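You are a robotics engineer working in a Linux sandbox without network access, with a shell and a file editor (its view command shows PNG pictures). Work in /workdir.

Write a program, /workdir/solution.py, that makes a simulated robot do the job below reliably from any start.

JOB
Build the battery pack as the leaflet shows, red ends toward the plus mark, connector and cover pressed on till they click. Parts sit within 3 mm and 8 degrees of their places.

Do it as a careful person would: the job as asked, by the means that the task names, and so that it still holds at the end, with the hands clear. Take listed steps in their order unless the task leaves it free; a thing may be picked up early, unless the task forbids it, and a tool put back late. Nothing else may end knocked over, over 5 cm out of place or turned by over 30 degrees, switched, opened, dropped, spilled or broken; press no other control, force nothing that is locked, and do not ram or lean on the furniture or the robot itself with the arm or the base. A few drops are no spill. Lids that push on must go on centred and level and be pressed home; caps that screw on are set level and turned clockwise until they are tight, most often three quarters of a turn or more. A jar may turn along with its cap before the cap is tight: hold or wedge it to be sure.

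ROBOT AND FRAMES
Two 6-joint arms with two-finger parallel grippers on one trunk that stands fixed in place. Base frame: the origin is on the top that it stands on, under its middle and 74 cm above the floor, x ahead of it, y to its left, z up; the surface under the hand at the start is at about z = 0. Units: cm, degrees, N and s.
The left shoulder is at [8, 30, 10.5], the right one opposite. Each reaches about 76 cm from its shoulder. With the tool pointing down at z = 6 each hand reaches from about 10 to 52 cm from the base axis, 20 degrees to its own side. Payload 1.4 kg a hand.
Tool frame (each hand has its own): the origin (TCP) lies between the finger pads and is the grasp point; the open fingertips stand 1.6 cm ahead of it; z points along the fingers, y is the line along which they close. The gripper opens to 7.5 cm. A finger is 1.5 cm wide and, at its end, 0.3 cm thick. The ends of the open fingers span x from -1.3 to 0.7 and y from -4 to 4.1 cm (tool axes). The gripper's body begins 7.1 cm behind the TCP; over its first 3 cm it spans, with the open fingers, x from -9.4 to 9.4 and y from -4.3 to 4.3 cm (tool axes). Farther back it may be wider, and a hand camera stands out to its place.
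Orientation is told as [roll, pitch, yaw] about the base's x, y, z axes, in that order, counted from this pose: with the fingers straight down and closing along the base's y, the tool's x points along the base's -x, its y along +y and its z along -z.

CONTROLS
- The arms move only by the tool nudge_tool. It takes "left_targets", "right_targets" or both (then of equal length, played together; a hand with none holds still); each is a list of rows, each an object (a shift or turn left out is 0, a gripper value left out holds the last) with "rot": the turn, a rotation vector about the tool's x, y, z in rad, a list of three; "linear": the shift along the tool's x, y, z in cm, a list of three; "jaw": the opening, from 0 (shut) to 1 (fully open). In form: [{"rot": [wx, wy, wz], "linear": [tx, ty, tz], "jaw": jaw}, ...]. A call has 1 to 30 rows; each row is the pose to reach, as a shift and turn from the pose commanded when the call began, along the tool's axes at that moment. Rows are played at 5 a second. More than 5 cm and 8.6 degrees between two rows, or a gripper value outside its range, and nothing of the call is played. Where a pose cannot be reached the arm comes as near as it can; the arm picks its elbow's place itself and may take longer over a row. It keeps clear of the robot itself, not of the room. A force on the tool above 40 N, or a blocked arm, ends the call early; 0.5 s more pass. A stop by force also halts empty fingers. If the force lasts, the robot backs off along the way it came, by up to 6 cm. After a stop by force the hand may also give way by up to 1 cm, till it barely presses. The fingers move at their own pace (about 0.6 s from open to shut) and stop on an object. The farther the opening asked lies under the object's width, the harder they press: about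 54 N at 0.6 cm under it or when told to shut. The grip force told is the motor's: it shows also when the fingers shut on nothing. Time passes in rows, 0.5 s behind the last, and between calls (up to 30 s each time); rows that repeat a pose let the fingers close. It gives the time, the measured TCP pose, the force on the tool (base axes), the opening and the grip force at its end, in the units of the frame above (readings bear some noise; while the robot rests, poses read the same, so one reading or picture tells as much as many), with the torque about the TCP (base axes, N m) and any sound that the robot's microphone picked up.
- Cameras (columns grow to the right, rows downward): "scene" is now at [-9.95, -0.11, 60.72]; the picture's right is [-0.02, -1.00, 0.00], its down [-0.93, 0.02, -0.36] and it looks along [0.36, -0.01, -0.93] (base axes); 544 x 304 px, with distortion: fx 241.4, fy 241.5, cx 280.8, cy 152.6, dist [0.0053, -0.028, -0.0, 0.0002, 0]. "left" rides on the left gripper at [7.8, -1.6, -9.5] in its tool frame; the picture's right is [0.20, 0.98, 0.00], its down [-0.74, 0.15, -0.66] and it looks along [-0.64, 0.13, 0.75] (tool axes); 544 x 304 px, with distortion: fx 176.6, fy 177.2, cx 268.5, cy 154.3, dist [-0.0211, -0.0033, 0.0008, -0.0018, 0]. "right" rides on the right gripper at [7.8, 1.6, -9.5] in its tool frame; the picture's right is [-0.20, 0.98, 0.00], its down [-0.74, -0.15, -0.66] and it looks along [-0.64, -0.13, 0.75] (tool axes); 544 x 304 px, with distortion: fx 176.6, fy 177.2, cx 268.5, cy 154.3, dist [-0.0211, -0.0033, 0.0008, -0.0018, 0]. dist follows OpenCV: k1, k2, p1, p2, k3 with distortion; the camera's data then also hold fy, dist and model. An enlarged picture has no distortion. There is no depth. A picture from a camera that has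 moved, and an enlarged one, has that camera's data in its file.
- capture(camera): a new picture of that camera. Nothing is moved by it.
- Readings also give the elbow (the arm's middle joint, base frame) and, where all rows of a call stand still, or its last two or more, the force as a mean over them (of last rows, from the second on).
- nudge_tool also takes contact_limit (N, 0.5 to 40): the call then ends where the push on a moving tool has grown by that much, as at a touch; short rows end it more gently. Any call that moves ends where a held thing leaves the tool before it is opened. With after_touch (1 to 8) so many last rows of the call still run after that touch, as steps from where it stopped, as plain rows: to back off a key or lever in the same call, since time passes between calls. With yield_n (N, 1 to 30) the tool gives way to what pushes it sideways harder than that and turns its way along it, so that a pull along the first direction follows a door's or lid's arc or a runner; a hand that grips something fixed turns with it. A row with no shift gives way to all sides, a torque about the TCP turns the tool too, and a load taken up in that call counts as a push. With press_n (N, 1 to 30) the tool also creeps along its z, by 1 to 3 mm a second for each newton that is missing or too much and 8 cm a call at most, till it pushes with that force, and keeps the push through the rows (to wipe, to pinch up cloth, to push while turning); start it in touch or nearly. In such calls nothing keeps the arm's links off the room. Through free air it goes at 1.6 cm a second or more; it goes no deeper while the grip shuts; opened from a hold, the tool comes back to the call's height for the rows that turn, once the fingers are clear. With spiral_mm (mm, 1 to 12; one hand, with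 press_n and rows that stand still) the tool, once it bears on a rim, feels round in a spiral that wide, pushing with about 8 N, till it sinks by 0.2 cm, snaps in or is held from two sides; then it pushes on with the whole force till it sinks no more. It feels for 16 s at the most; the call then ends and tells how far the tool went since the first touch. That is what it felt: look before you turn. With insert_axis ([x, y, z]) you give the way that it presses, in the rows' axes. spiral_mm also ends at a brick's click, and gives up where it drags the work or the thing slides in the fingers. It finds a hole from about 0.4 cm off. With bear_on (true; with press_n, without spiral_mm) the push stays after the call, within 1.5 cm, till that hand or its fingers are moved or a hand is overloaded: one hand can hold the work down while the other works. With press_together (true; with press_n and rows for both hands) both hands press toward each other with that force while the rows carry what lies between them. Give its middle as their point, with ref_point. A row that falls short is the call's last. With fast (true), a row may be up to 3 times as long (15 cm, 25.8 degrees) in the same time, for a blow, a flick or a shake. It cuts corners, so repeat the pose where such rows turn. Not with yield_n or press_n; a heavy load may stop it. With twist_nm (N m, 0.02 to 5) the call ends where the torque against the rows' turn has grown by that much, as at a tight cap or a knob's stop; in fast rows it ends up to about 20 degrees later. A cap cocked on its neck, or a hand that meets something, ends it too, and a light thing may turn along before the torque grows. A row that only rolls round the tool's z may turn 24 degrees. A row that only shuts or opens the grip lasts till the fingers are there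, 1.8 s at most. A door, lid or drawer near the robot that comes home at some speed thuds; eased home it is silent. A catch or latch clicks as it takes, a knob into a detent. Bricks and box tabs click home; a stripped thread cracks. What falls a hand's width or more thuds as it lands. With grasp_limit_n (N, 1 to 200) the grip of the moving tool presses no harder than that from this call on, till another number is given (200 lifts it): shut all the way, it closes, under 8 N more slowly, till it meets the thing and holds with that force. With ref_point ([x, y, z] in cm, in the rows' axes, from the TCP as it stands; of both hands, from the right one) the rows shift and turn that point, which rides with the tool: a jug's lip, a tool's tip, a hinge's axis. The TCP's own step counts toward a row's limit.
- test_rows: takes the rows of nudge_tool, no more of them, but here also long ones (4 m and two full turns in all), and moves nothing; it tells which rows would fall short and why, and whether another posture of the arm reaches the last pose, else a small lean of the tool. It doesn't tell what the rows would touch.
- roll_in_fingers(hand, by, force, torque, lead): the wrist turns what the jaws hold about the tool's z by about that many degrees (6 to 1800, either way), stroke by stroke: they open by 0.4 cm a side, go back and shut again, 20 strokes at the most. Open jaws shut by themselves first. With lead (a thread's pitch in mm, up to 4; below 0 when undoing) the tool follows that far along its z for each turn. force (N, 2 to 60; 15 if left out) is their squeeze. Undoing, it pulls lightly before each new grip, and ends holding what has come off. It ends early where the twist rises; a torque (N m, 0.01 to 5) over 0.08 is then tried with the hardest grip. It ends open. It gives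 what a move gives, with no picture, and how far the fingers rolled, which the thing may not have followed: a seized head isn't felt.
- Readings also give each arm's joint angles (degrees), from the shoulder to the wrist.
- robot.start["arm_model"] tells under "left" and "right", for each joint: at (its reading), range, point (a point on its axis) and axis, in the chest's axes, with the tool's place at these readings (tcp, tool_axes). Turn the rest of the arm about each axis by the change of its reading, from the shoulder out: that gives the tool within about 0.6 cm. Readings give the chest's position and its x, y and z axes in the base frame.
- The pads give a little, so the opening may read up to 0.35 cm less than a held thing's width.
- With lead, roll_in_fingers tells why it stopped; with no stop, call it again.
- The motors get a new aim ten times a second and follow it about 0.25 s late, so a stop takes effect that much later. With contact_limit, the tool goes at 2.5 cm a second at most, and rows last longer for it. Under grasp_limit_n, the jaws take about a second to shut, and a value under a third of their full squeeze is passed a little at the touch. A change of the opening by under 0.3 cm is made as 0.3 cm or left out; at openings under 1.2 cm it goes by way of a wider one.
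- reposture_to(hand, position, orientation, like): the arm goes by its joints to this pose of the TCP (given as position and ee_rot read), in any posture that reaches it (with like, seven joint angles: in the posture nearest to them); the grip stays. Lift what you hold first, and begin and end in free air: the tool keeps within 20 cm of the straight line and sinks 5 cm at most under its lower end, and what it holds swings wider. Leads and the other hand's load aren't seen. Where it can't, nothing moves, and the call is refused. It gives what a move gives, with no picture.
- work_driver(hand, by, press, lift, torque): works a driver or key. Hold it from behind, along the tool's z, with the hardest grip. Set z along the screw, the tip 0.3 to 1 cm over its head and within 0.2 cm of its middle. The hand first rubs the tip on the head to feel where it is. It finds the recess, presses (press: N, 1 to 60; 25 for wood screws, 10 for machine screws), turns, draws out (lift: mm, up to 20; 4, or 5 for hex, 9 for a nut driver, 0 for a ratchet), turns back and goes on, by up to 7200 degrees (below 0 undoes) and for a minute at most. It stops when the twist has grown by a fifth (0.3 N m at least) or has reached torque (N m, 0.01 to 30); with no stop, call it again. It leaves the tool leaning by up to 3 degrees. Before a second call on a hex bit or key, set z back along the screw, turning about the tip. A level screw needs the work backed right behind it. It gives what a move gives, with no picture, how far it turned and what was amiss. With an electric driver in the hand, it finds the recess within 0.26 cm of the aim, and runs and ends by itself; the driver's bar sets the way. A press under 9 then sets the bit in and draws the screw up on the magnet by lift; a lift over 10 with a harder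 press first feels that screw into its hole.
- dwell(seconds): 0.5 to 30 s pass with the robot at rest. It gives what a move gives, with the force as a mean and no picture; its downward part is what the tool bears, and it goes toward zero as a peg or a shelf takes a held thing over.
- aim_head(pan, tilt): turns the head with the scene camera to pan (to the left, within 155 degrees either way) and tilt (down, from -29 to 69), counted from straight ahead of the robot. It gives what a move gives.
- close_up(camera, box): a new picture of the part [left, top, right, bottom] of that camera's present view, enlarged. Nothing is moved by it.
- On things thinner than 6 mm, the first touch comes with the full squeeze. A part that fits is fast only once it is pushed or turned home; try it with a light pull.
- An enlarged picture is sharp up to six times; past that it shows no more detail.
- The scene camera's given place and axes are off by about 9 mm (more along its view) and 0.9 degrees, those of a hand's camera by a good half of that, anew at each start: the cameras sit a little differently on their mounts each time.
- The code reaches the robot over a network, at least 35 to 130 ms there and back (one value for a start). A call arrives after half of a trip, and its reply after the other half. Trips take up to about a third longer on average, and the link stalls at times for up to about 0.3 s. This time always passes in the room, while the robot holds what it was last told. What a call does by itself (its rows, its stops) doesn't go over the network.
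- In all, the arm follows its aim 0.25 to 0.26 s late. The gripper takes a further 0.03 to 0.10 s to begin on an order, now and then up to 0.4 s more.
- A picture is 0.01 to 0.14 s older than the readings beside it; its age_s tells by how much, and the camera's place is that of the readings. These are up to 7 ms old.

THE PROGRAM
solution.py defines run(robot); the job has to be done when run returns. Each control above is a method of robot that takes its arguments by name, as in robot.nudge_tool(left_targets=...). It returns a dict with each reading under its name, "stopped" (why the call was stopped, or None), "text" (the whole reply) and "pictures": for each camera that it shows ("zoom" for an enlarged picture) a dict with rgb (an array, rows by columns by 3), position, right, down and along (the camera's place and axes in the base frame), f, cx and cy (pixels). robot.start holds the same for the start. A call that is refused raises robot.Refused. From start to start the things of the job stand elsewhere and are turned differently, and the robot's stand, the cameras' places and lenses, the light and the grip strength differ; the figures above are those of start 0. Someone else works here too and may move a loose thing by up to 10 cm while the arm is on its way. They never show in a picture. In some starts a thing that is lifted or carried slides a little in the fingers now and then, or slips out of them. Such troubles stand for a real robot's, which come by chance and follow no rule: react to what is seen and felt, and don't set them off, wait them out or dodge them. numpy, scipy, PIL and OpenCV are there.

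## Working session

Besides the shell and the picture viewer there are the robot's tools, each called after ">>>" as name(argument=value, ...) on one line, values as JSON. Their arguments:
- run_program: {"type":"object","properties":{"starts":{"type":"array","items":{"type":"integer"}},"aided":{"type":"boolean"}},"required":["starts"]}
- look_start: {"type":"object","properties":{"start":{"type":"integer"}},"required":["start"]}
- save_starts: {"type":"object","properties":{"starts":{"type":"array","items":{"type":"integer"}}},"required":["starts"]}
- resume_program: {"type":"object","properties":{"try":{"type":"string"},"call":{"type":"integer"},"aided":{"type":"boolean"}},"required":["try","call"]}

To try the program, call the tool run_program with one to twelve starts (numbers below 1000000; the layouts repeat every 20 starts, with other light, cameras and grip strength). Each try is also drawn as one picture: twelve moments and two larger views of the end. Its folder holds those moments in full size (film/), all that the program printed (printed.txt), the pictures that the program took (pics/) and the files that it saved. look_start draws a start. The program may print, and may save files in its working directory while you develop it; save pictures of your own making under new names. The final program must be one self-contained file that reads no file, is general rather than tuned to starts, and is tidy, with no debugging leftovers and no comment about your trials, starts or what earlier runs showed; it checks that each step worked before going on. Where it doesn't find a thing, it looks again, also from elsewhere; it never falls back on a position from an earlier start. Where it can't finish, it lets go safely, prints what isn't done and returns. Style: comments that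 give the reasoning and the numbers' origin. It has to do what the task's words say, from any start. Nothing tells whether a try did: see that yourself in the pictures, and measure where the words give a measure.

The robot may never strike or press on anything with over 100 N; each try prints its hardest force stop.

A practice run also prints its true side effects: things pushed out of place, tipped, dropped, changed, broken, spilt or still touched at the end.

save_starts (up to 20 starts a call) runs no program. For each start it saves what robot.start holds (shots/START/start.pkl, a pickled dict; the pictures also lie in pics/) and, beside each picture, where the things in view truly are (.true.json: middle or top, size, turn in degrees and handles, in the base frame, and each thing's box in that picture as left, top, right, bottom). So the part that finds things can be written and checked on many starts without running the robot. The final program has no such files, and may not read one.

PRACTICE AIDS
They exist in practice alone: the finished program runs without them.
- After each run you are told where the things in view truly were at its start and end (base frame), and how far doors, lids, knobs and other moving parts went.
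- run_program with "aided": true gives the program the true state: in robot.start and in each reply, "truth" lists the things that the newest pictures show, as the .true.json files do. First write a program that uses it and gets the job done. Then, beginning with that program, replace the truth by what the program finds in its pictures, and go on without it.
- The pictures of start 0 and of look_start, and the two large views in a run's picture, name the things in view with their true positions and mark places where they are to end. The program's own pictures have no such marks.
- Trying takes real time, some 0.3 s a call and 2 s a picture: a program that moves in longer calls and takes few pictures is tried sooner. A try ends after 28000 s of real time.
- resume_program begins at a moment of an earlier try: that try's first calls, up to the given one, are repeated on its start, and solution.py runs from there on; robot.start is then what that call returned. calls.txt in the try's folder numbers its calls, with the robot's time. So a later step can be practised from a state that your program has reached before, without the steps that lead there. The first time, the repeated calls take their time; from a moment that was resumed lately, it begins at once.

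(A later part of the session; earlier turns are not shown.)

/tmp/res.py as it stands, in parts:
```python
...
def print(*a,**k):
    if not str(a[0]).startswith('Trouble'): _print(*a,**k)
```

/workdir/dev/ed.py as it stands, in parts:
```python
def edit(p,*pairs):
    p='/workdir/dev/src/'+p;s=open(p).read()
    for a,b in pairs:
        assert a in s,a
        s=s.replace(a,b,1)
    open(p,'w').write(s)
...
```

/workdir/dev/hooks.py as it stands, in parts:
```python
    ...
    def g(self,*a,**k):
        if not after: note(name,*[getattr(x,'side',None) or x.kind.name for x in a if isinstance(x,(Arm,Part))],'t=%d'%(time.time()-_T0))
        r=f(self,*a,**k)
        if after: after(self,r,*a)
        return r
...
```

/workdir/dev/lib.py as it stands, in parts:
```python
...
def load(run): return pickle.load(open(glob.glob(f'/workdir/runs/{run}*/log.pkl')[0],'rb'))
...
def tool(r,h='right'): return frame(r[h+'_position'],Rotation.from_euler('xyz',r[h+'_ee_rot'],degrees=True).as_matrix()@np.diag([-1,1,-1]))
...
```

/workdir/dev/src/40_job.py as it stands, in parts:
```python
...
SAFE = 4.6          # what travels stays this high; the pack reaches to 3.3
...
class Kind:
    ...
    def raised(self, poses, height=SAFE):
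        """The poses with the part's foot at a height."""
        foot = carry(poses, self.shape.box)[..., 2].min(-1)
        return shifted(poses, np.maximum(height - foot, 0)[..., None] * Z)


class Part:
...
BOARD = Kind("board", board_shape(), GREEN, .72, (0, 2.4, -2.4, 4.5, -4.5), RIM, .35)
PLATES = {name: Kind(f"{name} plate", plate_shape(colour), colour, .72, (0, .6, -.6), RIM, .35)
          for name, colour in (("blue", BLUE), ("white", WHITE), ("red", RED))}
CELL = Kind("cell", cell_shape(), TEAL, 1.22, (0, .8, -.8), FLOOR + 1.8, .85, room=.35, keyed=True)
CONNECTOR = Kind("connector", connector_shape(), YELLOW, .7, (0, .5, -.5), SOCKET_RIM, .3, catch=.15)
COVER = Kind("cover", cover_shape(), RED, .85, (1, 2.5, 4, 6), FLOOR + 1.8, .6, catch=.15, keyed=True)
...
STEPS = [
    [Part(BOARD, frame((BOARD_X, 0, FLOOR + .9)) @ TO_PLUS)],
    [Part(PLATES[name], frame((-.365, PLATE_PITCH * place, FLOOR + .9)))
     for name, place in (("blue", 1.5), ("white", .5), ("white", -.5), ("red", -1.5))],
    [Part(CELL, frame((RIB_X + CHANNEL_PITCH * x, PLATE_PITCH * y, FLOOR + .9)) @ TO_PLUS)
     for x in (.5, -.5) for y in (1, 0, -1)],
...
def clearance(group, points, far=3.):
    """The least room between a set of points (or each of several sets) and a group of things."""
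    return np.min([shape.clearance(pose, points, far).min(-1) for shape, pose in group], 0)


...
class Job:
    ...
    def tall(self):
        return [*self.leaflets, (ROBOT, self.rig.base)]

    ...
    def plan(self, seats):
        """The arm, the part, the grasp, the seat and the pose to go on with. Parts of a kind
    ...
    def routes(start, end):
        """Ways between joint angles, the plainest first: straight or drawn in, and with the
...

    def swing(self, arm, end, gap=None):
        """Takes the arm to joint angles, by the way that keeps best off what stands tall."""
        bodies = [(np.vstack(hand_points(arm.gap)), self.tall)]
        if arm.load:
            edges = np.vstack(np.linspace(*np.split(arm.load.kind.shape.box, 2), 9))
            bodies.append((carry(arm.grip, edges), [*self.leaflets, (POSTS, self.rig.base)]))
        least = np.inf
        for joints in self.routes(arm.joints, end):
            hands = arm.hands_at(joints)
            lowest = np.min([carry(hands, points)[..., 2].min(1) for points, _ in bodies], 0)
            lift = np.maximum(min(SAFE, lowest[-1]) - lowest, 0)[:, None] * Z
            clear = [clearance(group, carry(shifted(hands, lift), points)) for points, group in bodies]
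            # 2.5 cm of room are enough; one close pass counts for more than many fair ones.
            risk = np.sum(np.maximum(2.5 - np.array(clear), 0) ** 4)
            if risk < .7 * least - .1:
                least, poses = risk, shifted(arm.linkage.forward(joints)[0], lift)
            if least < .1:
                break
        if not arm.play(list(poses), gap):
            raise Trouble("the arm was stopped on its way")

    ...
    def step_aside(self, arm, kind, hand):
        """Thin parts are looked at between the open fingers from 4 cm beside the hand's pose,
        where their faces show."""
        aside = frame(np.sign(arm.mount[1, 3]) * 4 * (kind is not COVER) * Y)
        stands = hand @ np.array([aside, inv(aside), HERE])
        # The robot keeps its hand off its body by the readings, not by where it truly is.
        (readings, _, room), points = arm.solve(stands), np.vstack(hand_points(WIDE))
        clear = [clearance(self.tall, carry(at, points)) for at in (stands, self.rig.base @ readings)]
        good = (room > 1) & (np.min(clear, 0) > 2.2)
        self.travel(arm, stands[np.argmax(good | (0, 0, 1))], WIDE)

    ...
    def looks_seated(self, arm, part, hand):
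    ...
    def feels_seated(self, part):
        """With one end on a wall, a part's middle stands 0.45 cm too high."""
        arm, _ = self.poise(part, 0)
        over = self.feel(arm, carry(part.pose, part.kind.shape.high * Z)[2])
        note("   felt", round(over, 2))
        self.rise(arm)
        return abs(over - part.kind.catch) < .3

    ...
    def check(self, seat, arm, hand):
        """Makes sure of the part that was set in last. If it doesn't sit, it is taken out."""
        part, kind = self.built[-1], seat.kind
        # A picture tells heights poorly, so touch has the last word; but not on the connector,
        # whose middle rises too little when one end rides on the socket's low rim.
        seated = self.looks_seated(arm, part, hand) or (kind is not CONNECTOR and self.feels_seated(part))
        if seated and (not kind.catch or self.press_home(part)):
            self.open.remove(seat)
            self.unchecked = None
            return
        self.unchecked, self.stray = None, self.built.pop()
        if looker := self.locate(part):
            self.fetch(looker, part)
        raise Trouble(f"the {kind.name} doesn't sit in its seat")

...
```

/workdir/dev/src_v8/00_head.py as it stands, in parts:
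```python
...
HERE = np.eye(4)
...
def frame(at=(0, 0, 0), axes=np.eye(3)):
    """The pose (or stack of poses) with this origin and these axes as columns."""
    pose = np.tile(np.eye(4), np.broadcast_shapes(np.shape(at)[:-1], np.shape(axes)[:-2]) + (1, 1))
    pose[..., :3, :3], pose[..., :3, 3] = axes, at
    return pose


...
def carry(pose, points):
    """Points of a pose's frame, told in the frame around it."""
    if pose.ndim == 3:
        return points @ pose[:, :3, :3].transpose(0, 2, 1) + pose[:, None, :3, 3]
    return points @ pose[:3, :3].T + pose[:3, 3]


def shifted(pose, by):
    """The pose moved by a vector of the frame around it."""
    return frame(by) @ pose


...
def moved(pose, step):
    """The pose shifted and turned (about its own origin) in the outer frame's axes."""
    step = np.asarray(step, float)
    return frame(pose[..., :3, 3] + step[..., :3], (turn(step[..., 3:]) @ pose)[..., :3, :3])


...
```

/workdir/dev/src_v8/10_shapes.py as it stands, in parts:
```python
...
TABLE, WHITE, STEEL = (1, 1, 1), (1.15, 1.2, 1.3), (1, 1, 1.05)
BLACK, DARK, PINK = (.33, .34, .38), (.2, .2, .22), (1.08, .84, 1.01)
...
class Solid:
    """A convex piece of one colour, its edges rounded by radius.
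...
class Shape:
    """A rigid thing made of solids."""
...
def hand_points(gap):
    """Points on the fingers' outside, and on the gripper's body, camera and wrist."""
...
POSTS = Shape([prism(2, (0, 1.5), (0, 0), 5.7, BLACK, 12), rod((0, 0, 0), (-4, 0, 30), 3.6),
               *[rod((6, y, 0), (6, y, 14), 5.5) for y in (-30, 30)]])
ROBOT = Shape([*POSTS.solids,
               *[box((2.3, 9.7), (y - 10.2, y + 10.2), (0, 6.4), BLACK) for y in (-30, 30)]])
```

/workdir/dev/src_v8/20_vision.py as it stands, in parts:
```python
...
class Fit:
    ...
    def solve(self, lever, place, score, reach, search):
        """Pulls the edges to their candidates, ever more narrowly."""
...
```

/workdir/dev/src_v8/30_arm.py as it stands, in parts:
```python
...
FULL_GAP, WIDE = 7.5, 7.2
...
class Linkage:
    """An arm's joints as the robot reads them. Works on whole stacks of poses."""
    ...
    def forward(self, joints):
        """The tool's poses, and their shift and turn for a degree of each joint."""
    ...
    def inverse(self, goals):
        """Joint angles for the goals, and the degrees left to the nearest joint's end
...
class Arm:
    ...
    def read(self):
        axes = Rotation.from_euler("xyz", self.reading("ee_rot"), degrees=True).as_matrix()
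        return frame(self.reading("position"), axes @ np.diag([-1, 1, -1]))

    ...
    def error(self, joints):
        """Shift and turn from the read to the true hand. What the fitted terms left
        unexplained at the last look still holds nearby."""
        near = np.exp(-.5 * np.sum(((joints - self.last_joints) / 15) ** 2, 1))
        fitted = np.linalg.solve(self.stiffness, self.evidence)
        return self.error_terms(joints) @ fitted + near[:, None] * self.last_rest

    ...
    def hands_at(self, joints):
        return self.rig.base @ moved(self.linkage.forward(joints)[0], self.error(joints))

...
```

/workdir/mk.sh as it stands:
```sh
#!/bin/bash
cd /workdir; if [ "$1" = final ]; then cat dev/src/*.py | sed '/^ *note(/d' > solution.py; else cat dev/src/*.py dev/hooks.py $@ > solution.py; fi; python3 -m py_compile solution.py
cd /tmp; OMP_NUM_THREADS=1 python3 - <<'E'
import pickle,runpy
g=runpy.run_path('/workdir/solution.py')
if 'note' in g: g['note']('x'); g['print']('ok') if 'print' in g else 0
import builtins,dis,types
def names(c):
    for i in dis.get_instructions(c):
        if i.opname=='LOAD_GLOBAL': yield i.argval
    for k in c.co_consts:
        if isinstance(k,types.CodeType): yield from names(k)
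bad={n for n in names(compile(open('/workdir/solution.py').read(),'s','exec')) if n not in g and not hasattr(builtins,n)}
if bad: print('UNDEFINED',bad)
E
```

```bash
cd /workdir && python3 - <<'E'
exec(open('/workdir/dev/ed.py').read())
edit('40_job.py',
('''        seated = self.looks_seated(arm, part, hand) or (kind is not CONNECTOR and self.feels_seated(part))
''','''        seated = (self.looks_seated(arm, part, hand)
                  or kind is not CONNECTOR and self.feels_seated(part))
'''))
E
cat > /tmp/t3.py <<'E'
exec(open('dev/lib.py').read())
np.set_printoptions(precision=1,suppress=True,linewidth=200)
for r,i in (('061_start7000',60),('060_start6160',58),('060_start6120',59),('060_start6080',55)):
    c=pickle.load(open('runs/%s/calls.pkl'%r,'rb'));S=pickle.load(open('runs/%s/states.pkl'%r,'rb'))
    L=Linkage(S['start'],'right')
    n,k,rep=c[i-1];p0=tool(c[i-2][2])
    rows=np.array([p0@moved(HERE,np.r_[t['linear'],np.degrees(t['rot'])]) for t in k['right_targets']])
    j,room=L.inverse(rows)
    pts=np.vstack(hand_points(7.2))
    cl=clearance([(ROBOT,HERE)],carry(rows,pts))
    print(r,'read',rep['right_position'],rep['right_joint angles'],rep['stopped'] and rep['stopped'][:20])
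    for a in range(11,len(rows)): print('  ',a+1,rows[a,:3,3],j[a],cl[a].round(1))
E
python3 /tmp/t3.py
```

```text
061_start7000 read [6.24, -6.92, 9.44] [89.8, -3.3, 0.0, 114.1, 64.7, 92.8, 8.3] stopped in row 17 (r
   12 [10.1 -4.   9.4] [ 82.5   5.1 105.9  65.8  92.4  -0.6] 2.6
   13 [ 8.9 -4.8  9.4] [ 84.7   2.6 108.4  65.3  92.6   2.1] 1.7
   14 [ 7.7 -5.7  9.4] [ 86.9   0.2 111.   64.9  92.7   4.8] 0.7
   15 [ 6.6 -6.6  9.3] [ 89.1  -2.3 113.5  64.5  92.8   7.5] -0.1
   16 [ 5.6 -7.6  9.2] [ 91.2  -4.7 116.1  64.   92.9  10.2] -0.9
   17 [ 4.6 -8.5  9. ] [ 93.4  -7.2 118.6  63.6  93.1  12.9] -1.3
   18 [ 3.7 -9.5  8.7] [ 95.6  -9.6 121.2  63.1  93.2  15.7] -0.8
   19 [  2.9 -10.6   8.5] [ 97.8 -12.  123.7  62.7  93.3  18.4] 0.0
   20 [  2.2 -11.6   8.2] [ 99.9 -14.5 126.3  62.2  93.4  21.1] 0.1
   21 [  1.5 -12.6   7.8] [102.1 -16.9 128.8  61.8  93.6  23.8] 0.8
   22 [  0.9 -13.7   7.4] [104.3 -19.4 131.4  61.4  93.7  26.5] 1.6
   23 [  0.9 -13.7   7.4] [104.3 -19.4 131.4  61.4  93.7  26.5] 1.6
060_start6160 read [5.57, -7.93, 9.3] [91.4, -6.0, 0.0, 116.9, 64.0, 93.0, 10.0] stopped in row 18 (r
   12 [10.2 -4.3  9.4] [ 82.5   3.9 107.2  65.1  92.3  -1.3] 2.7
   13 [ 8.9 -5.1  9.4] [ 84.6   1.5 109.7  64.7  92.5   1.4] 1.6
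   14 [ 7.8 -6.   9.3] [ 86.8  -1.  112.2  64.3  92.6   4.1] 0.9
   15 [ 6.7 -6.9  9.2] [ 88.9  -3.4 114.7  63.9  92.7   6.7] -0.2
   16 [ 5.7 -7.9  9.1] [ 91.1  -5.8 117.2  63.5  92.9   9.4] -0.7
   17 [ 4.8 -8.9  8.9] [ 93.2  -8.3 119.7  63.1  93.   12.1] -0.9
   18 [ 3.9 -9.8  8.7] [ 95.4 -10.7 122.2  62.8  93.1  14.8] -0.4
   19 [  3.1 -10.9   8.4] [ 97.5 -13.2 124.7  62.4  93.3  17.5] 0.3
   20 [  2.4 -11.9   8.1] [ 99.7 -15.6 127.3  62.   93.4  20.1] 0.4
   21 [  1.7 -12.9   7.7] [101.8 -18.1 129.8  61.6  93.5  22.8] 1.2
   22 [  1.1 -13.9   7.3] [104.  -20.6 132.3  61.2  93.7  25.5] 1.2
   23 [  1.1 -13.9   7.3] [104.  -20.6 132.3  61.2  93.7  25.5] 1.2
060_start6120 read [0.45, -15.52, 12.04] [103.9, -17.5, 0.0, 120.4, 76.9, 89.9, 25.4] None
   12 [ 18.5 -15.5  12.2] [ 56.7  -9.7 114.3  75.8  90.1 -33.6] 3.1
   13 [ 17.6 -16.9  12. ] [ 56.7 -13.3 117.5  76.2  90.1 -33.6] 3.3
   14 [ 16.7 -18.2  11.8] [ 56.7 -16.9 120.7  76.6  90.  -33.6] 3.8
   15 [ 15.8 -17.7  11.8] [ 59.7 -16.9 120.7  76.6  90.  -29.9] 3.8
   16 [ 14.8 -17.2  11.8] [ 62.6 -16.9 120.7  76.6  90.  -26.2] 3.2
   17 [ 13.9 -16.8  11.8] [ 65.6 -16.9 120.7  76.6  89.9 -22.5] 3.8
   18 [ 12.9 -16.4  11.8] [ 68.5 -17.  120.7  76.6  89.9 -18.8] 3.8
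   19 [ 11.9 -16.   11.8] [ 71.5 -17.  120.7  76.6  89.9 -15.1] 3.1
   20 [ 10.9 -15.7  11.8] [ 74.4 -17.  120.7  76.6  89.9 -11.4] 3.2
   21 [  9.8 -15.5  11.8] [ 77.4 -17.  120.7  76.6  89.9  -7.6] 3.1
   22 [  8.8 -15.3  11.8] [ 80.3 -17.  120.7  76.6  89.9  -3.9] 3.2
   23 [  7.7 -15.1  11.8] [ 83.3 -17.  120.7  76.6  89.8  -0.2] 3.2
   24 [  6.7 -15.   11.8] [ 86.3 -17.  120.7  76.6  89.8   3.5] 4.0
   25 [  5.6 -15.   11.8] [ 89.2 -17.  120.7  76.6  89.8   7.2] 4.0
   26 [  4.5 -15.   11.8] [ 92.2 -17.  120.7  76.6  89.8  10.9] 3.4
   27 [  3.5 -15.   11.8] [ 95.1 -17.  120.7  76.6  89.8  14.6] 3.1
   28 [  2.4 -15.1  11.8] [ 98.1 -17.  120.7  76.6  89.8  18.3] 2.5
   29 [  1.4 -15.3  11.8] [101.1 -17.  120.7  76.6  89.7  22. ] 2.1
   30 [  0.3 -15.5  11.8] [104.  -17.  120.7  76.6  89.7  25.7] 2.0
060_start6080 read [0.54, -15.45, 12.01] [103.7, -17.1, 0.0, 120.2, 77.0, 90.0, 25.0] None
   12 [ 18.5 -15.6  12.2] [ 56.7  -9.8 114.2  76.   90.1 -33.6] 3.1
   13 [ 17.6 -16.9  12.1] [ 56.7 -13.4 117.4  76.4  90.  -33.6] 3.3
   14 [ 16.7 -18.2  11.8] [ 56.7 -17.  120.6  76.8  90.  -33.6] 3.9
   15 [ 15.8 -17.7  11.8] [ 59.6 -17.  120.6  76.8  90.  -30. ] 3.9
   16 [ 14.8 -17.2  11.8] [ 62.6 -17.  120.6  76.8  90.  -26.3] 3.2
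   17 [ 13.9 -16.8  11.8] [ 65.5 -17.  120.6  76.8  89.9 -22.6] 3.9
   18 [ 12.9 -16.4  11.8] [ 68.5 -17.  120.6  76.8  89.9 -19. ] 3.9
   19 [ 11.9 -16.   11.8] [ 71.5 -17.  120.5  76.8  89.9 -15.3] 3.2
   20 [ 10.9 -15.7  11.8] [ 74.4 -17.  120.5  76.8  89.9 -11.6] 3.3
   21 [  9.8 -15.5  11.9] [ 77.4 -17.  120.5  76.8  89.9  -7.9] 3.0
   22 [  8.8 -15.3  11.9] [ 80.3 -17.  120.5  76.8  89.9  -4.3] 3.2
   23 [  7.8 -15.1  11.9] [ 83.3 -17.  120.5  76.8  89.8  -0.6] 3.2
   24 [  6.7 -15.1  11.9] [ 86.2 -17.  120.5  76.8  89.8   3.1] 4.0
   25 [  5.6 -15.   11.9] [ 89.2 -17.1 120.5  76.8  89.8   6.7] 4.0
   26 [  4.6 -15.   11.9] [ 92.2 -17.1 120.5  76.8  89.8  10.4] 3.5
   27 [  3.5 -15.1  11.9] [ 95.1 -17.1 120.5  76.8  89.8  14.1] 3.1
   28 [  2.5 -15.2  11.9] [ 98.1 -17.1 120.5  76.8  89.8  17.8] 2.5
   29 [  1.4 -15.3  11.9] [101.  -17.1 120.5  76.8  89.7  21.4] 2.2
   30 [  0.4 -15.5  11.9] [104.  -17.1 120.5  76.8  89.7  25.1] 2.0
```

```bash
cd /workdir && cat > /tmp/t4.py <<'E'
exec(open('dev/lib.py').read())
np.set_printoptions(precision=1,suppress=True,linewidth=200)
def restore(r,i):
    S=pickle.load(open('runs/%s/states.pkl'%r,'rb'));s=S[i]
    class R:
        start=S['start'];Refused=KeyError
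    J=Job(R());g=J.rig;g.readings.update(s['readings']);g.base=s['base']
    K={k.name:k for k in (BOARD,CELL,CONNECTOR,COVER,*PLATES.values())};SE=[x for st in STEPS for x in st]
    for a,d in zip(g.arms,s['arms']): a.__dict__.update(d)
    J.loose,J.built=([Part(K[n],p) for n,p in s[k]] for k in('loose','built'));J.open=[SE[i] for i in s['open']]
    J.pads=[(Shape([Solid(c,PINK)]),p) for c,p in s['pads']];J.leaflets=[(Shape([Solid(c,WHITE)]),p) for c,p in s['leaflets']]
    J.busy={a.side:a for a in g.arms}.get(s['busy']);J.clearings=s['clearings']
    return J
if __name__=='__main__':
  for r,i in (('061_start7000',59),('060_start6160',57)):
    J=restore(r,i);arm,part,grasp,seat,pose=J.plan(STEPS[0])
    def swing(arm,end,gap=None):
        print(r,'end',end,'err',arm.error(end[None]), 'base term',np.linalg.solve(arm.stiffness,arm.evidence)[:3])
        pts=np.vstack(hand_points(arm.gap));pw=np.vstack(hand_points(7.2))
        for joints in J.routes(arm.joints,end):
            h=arm.hands_at(joints);rd=J.rig.base@arm.linkage.forward(joints)[0]
            c=[clearance(J.tall,carry(a,p)) for a in (h,rd) for p in (pts,pw)]
            print('  ',[('%.1f'%x.min(),'%.0f'%np.sum(np.maximum(2.5-x,0)**4)) for x in c])
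    J.swing=swing;J.park=lambda but=None:None
    J.step_aside(arm,part.kind,part.kind.raised(part.pose)@grasp)
E
python3 /tmp/t4.py
```

```text
061_start7000 end [104.5 -19.6 131.2  61.5  94.   26.6] err [[ 0.2 -1.8 -0.2 -0.1  0.5  1. ]] base term [ 0.5 -1.3  0. ]
   [('-0.2', '150'), ('-0.2', '233'), ('-0.4', '288'), ('-1.3', '608')]
   [('-1.1', '779'), ('-1.1', '992'), ('-2.4', '2505'), ('-2.7', '3322')]
   [('-3.1', '4762'), ('-3.1', '5771'), ('-3.2', '5892'), ('-3.2', '5755')]
   [('-0.2', '106'), ('-0.2', '106'), ('1.5', '3'), ('1.5', '3')]
   [('-0.4', '854'), ('-0.4', '854'), ('0.5', '75'), ('0.5', '75')]
   [('-0.4', '713'), ('-0.4', '713'), ('-0.6', '312'), ('-0.6', '313')]
   [('-0.6', '622'), ('-0.6', '622'), ('-2.2', '2266'), ('-2.2', '2267')]
   [('-2.7', '4423'), ('-2.7', '4423'), ('-3.1', '6818'), ('-3.1', '6611')]
   [('-0.2', '160'), ('-0.2', '161'), ('0.7', '18'), ('0.7', '18')]
   [('-0.4', '699'), ('-0.4', '699'), ('0.6', '59'), ('0.6', '59')]
   [('-0.2', '131'), ('-0.2', '233'), ('-0.5', '239'), ('-1.2', '557')]
   [('-1.0', '595'), ('-1.5', '864'), ('-2.4', '1870'), ('-3.0', '2769')]
   [('-3.1', '4182'), ('-3.1', '4588'), ('-3.2', '4992'), ('-3.2', '4814')]
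   [('-0.2', '106'), ('-0.2', '106'), ('1.5', '3'), ('1.5', '3')]
   [('-0.3', '549'), ('-0.3', '549'), ('1.3', '12'), ('1.3', '12')]
060_start6160 end [104.1 -20.6 131.8  61.3  94.   25.7] err [[ 1.  -1.2 -0.2 -0.5  0.4  0.8]] base term [ 1.5 -0.7  0. ]
   [('-0.2', '139'), ('-0.2', '181'), ('-0.2', '185'), ('-1.0', '453')]
   [('-0.8', '633'), ('-1.1', '868'), ('-2.3', '2194'), ('-2.5', '2923')]
   [('-3.2', '4169'), ('-3.2', '5101'), ('-3.1', '5657'), ('-3.1', '5492')]
   [('-0.2', '120'), ('-0.2', '120'), ('1.2', '7'), ('1.2', '7')]
   [('-0.4', '581'), ('-0.4', '581'), ('0.4', '125'), ('0.4', '125')]
   [('-0.4', '674'), ('-0.4', '674'), ('-0.3', '255'), ('-0.3', '255')]
   [('-0.8', '523'), ('-0.8', '523'), ('-2.2', '1896'), ('-2.2', '1897')]
   [('-3.1', '4794'), ('-3.1', '4794'), ('-3.2', '6772'), ('-3.2', '6699')]
   [('-0.2', '172'), ('-0.2', '172'), ('0.7', '27'), ('0.7', '27')]
   [('-0.4', '669'), ('-0.4', '669'), ('0.4', '95'), ('0.4', '95')]
   [('-0.2', '123'), ('-0.2', '177'), ('-0.1', '151'), ('-1.0', '415')]
   [('-0.8', '510'), ('-1.6', '779'), ('-2.3', '1676'), ('-2.8', '2441')]
   [('-2.6', '3101'), ('-2.6', '3518'), ('-3.1', '4885'), ('-3.1', '4585')]
   [('-0.2', '120'), ('-0.2', '120'), ('1.2', '7'), ('1.2', '7')]
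   [('-0.2', '414'), ('-0.2', '414'), ('0.9', '34'), ('0.9', '34')]
```

```bash
cd /workdir && python3 - <<'E'
exec(open('/workdir/dev/ed.py').read())
edit('40_job.py',
('''    def swing(self, arm, end, gap=None):
        """Takes the arm to joint angles, by the way that keeps best off what stands tall."""
        bodies = [(np.vstack(hand_points(arm.gap)), self.tall)]
        if arm.load:
            edges = np.vstack(np.linspace(*np.split(arm.load.kind.shape.box, 2), 9))
            bodies.append((carry(arm.grip, edges), [*self.leaflets, (POSTS, self.rig.base)]))
        least = np.inf
        for joints in self.routes(arm.joints, end):
            hands = arm.hands_at(joints)
            lowest = np.min([carry(hands, points)[..., 2].min(1) for points, _ in bodies], 0)
            lift = np.maximum(min(SAFE, lowest[-1]) - lowest, 0)[:, None] * Z
            clear = [clearance(group, carry(shifted(hands, lift), points)) for points, group in bodies]
            # 2.5 cm of room are enough; one close pass counts for more than many fair ones.
            risk = np.sum(np.maximum(2.5 - np.array(clear), 0) ** 4)
            if risk < .7 * least - .1:
                least, poses = risk, shifted(arm.linkage.forward(joints)[0], lift)
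''','''    def leeway(self, hands, readings, points, robot=ROBOT):
        """The room that a hand's points have from what stands tall. The way to the robot's
        own body is told better by the readings than through the jig's frame."""
        return np.min([clearance([(robot, HERE)], carry(readings, points)),
                       *[clearance([leaflet], carry(hands, points)) for leaflet in self.leaflets]], 0)

    def swing(self, arm, end, gap=None):
        """Takes the arm to joint angles, by the way that keeps best off what stands tall."""
        bodies = [(np.vstack(hand_points(max(arm.gap, gap or 0))), ROBOT)]
        if arm.load:
            edges = np.vstack(np.linspace(*np.split(arm.load.kind.shape.box, 2), 9))
            bodies.append((carry(arm.grip, edges), POSTS))
        least = np.inf
        for joints in self.routes(arm.joints, end):
            hands, readings = arm.hands_at(joints), arm.linkage.forward(joints)[0]
            lowest = np.min([carry(hands, points)[..., 2].min(1) for points, _ in bodies], 0)
            lift = np.maximum(min(SAFE, lowest[-1]) - lowest, 0)[:, None] * Z
            hands, readings = shifted(hands, lift), shifted(readings, lift)
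            clear = [self.leeway(hands, readings, *body) for body in bodies]
            # 2.5 cm of room are enough; one close pass counts for more than many fair ones.
            risk = np.sum(np.maximum(2.5 - np.array(clear), 0) ** 4)
            if risk < .7 * least - .1:
                least, poses = risk, readings
'''),
('''        # The robot keeps its hand off its body by the readings, not by where it truly is.
        (readings, _, room), points = arm.solve(stands), np.vstack(hand_points(WIDE))
        clear = [clearance(self.tall, carry(at, points)) for at in (stands, self.rig.base @ readings)]
        good = (room > 1) & (np.min(clear, 0) > 2.2)
''','''        readings, _, room = arm.solve(stands)
        good = (room > 1) & (self.leeway(stands, readings, np.vstack(hand_points(WIDE))) > 2.2)
'''))
E
./mk.sh; awk 'length>104' dev/src/40_job.py | grep -v "note("
cat > /tmp/t5.py <<'E'
exec(open('/tmp/t4.py').read().split("if __name__")[0])
# worst read clearance to the robot over all recorded long moves
out=[]
for d in sorted(glob.glob('runs/059_*')+glob.glob('runs/06[01]_*')):
    c=pickle.load(open(d+'/calls.pkl','rb'));last={}
    for i,(n,k,r) in enumerate(c):
        if n=='nudge_tool':
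            h=[s for s in('left','right') if s+'_targets' in k][0];T=k[h+'_targets']
            if len(T)>4 and h+'_position' in last:
                rows=np.array([tool(last,h)@moved(HERE,np.r_[t['linear'],np.degrees(t['rot'])]) for t in T])
                cl=clearance([(POSTS,HERE)],carry(rows,np.vstack(hand_points(max(r[h+'_finger_gap'],0)))))
                if cl.min()<1.2: out.append((round(float(cl.min()),1),d[5:],i+1,h,bool(r['stopped'])))
        last={**last,**r}
for o in sorted(out): print(o)
E
python3 /tmp/t5.py
```

```text
(-1.3, '061_start7000', 60, 'right', True)
(-0.9, '060_start6160', 58, 'right', True)
(-0.7, '061_start7000', 95, 'left', False)
(0.0, '060_start6080', 329, 'left', False)
(0.3, '059_start6040', 161, 'right', False)
(0.3, '060_start6080', 326, 'left', False)
(0.4, '059_start6040', 88, 'left', False)
(0.4, '059_start6040', 166, 'right', False)
(0.5, '060_start6160', 76, 'left', False)
(0.6, '059_start6040', 157, 'right', False)
(0.6, '061_start7019', 61, 'left', False)
(0.7, '059_start6040', 81, 'left', False)
(0.8, '061_start7019', 75, 'left', False)
(0.9, '059_start6020', 65, 'right', False)
(0.9, '060_start6080', 60, 'right', False)
(0.9, '060_start6120', 63, 'right', False)
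(1.0, '059_start6000', 63, 'right', False)
(1.0, '059_start6059', 66, 'left', False)
(1.0, '059_start6059', 77, 'left', False)
(1.0, '059_start6060', 62, 'right', False)
(1.0, '060_start6040', 63, 'right', False)
(1.0, '060_start6079', 78, 'left', False)
(1.0, '060_start6080', 62, 'right', False)
(1.0, '060_start6099', 63, 'left', False)
(1.0, '060_start6099', 74, 'left', False)
(1.0, '060_start6100', 62, 'right', False)
(1.0, '060_start6100', 65, 'right', False)
(1.0, '060_start6140', 67, 'right', False)
(1.0, '060_start6180', 60, 'left', False)
(1.0, '061_start7000', 78, 'left', False)
(1.1, '059_start6040', 92, 'left', False)
(1.1, '059_start6040', 123, 'left', False)
(1.1, '059_start6059', 67, 'left', False)
(1.1, '059_start6060', 64, 'right', False)
(1.1, '060_start6040', 65, 'right', False)
(1.1, '060_start6079', 63, 'left', False)
(1.1, '060_start6080', 69, 'right', False)
(1.1, '060_start6100', 71, 'right', False)
(1.1, '060_start6120', 66, 'right', False)
(1.1, '060_start6140', 70, 'right', False)
(1.2, '059_start6040', 59, 'right', False)
(1.2, '059_start6060', 59, 'right', False)
(1.2, '060_start6100', 59, 'right', False)
(1.2, '060_start6180', 64, 'left', False)
```

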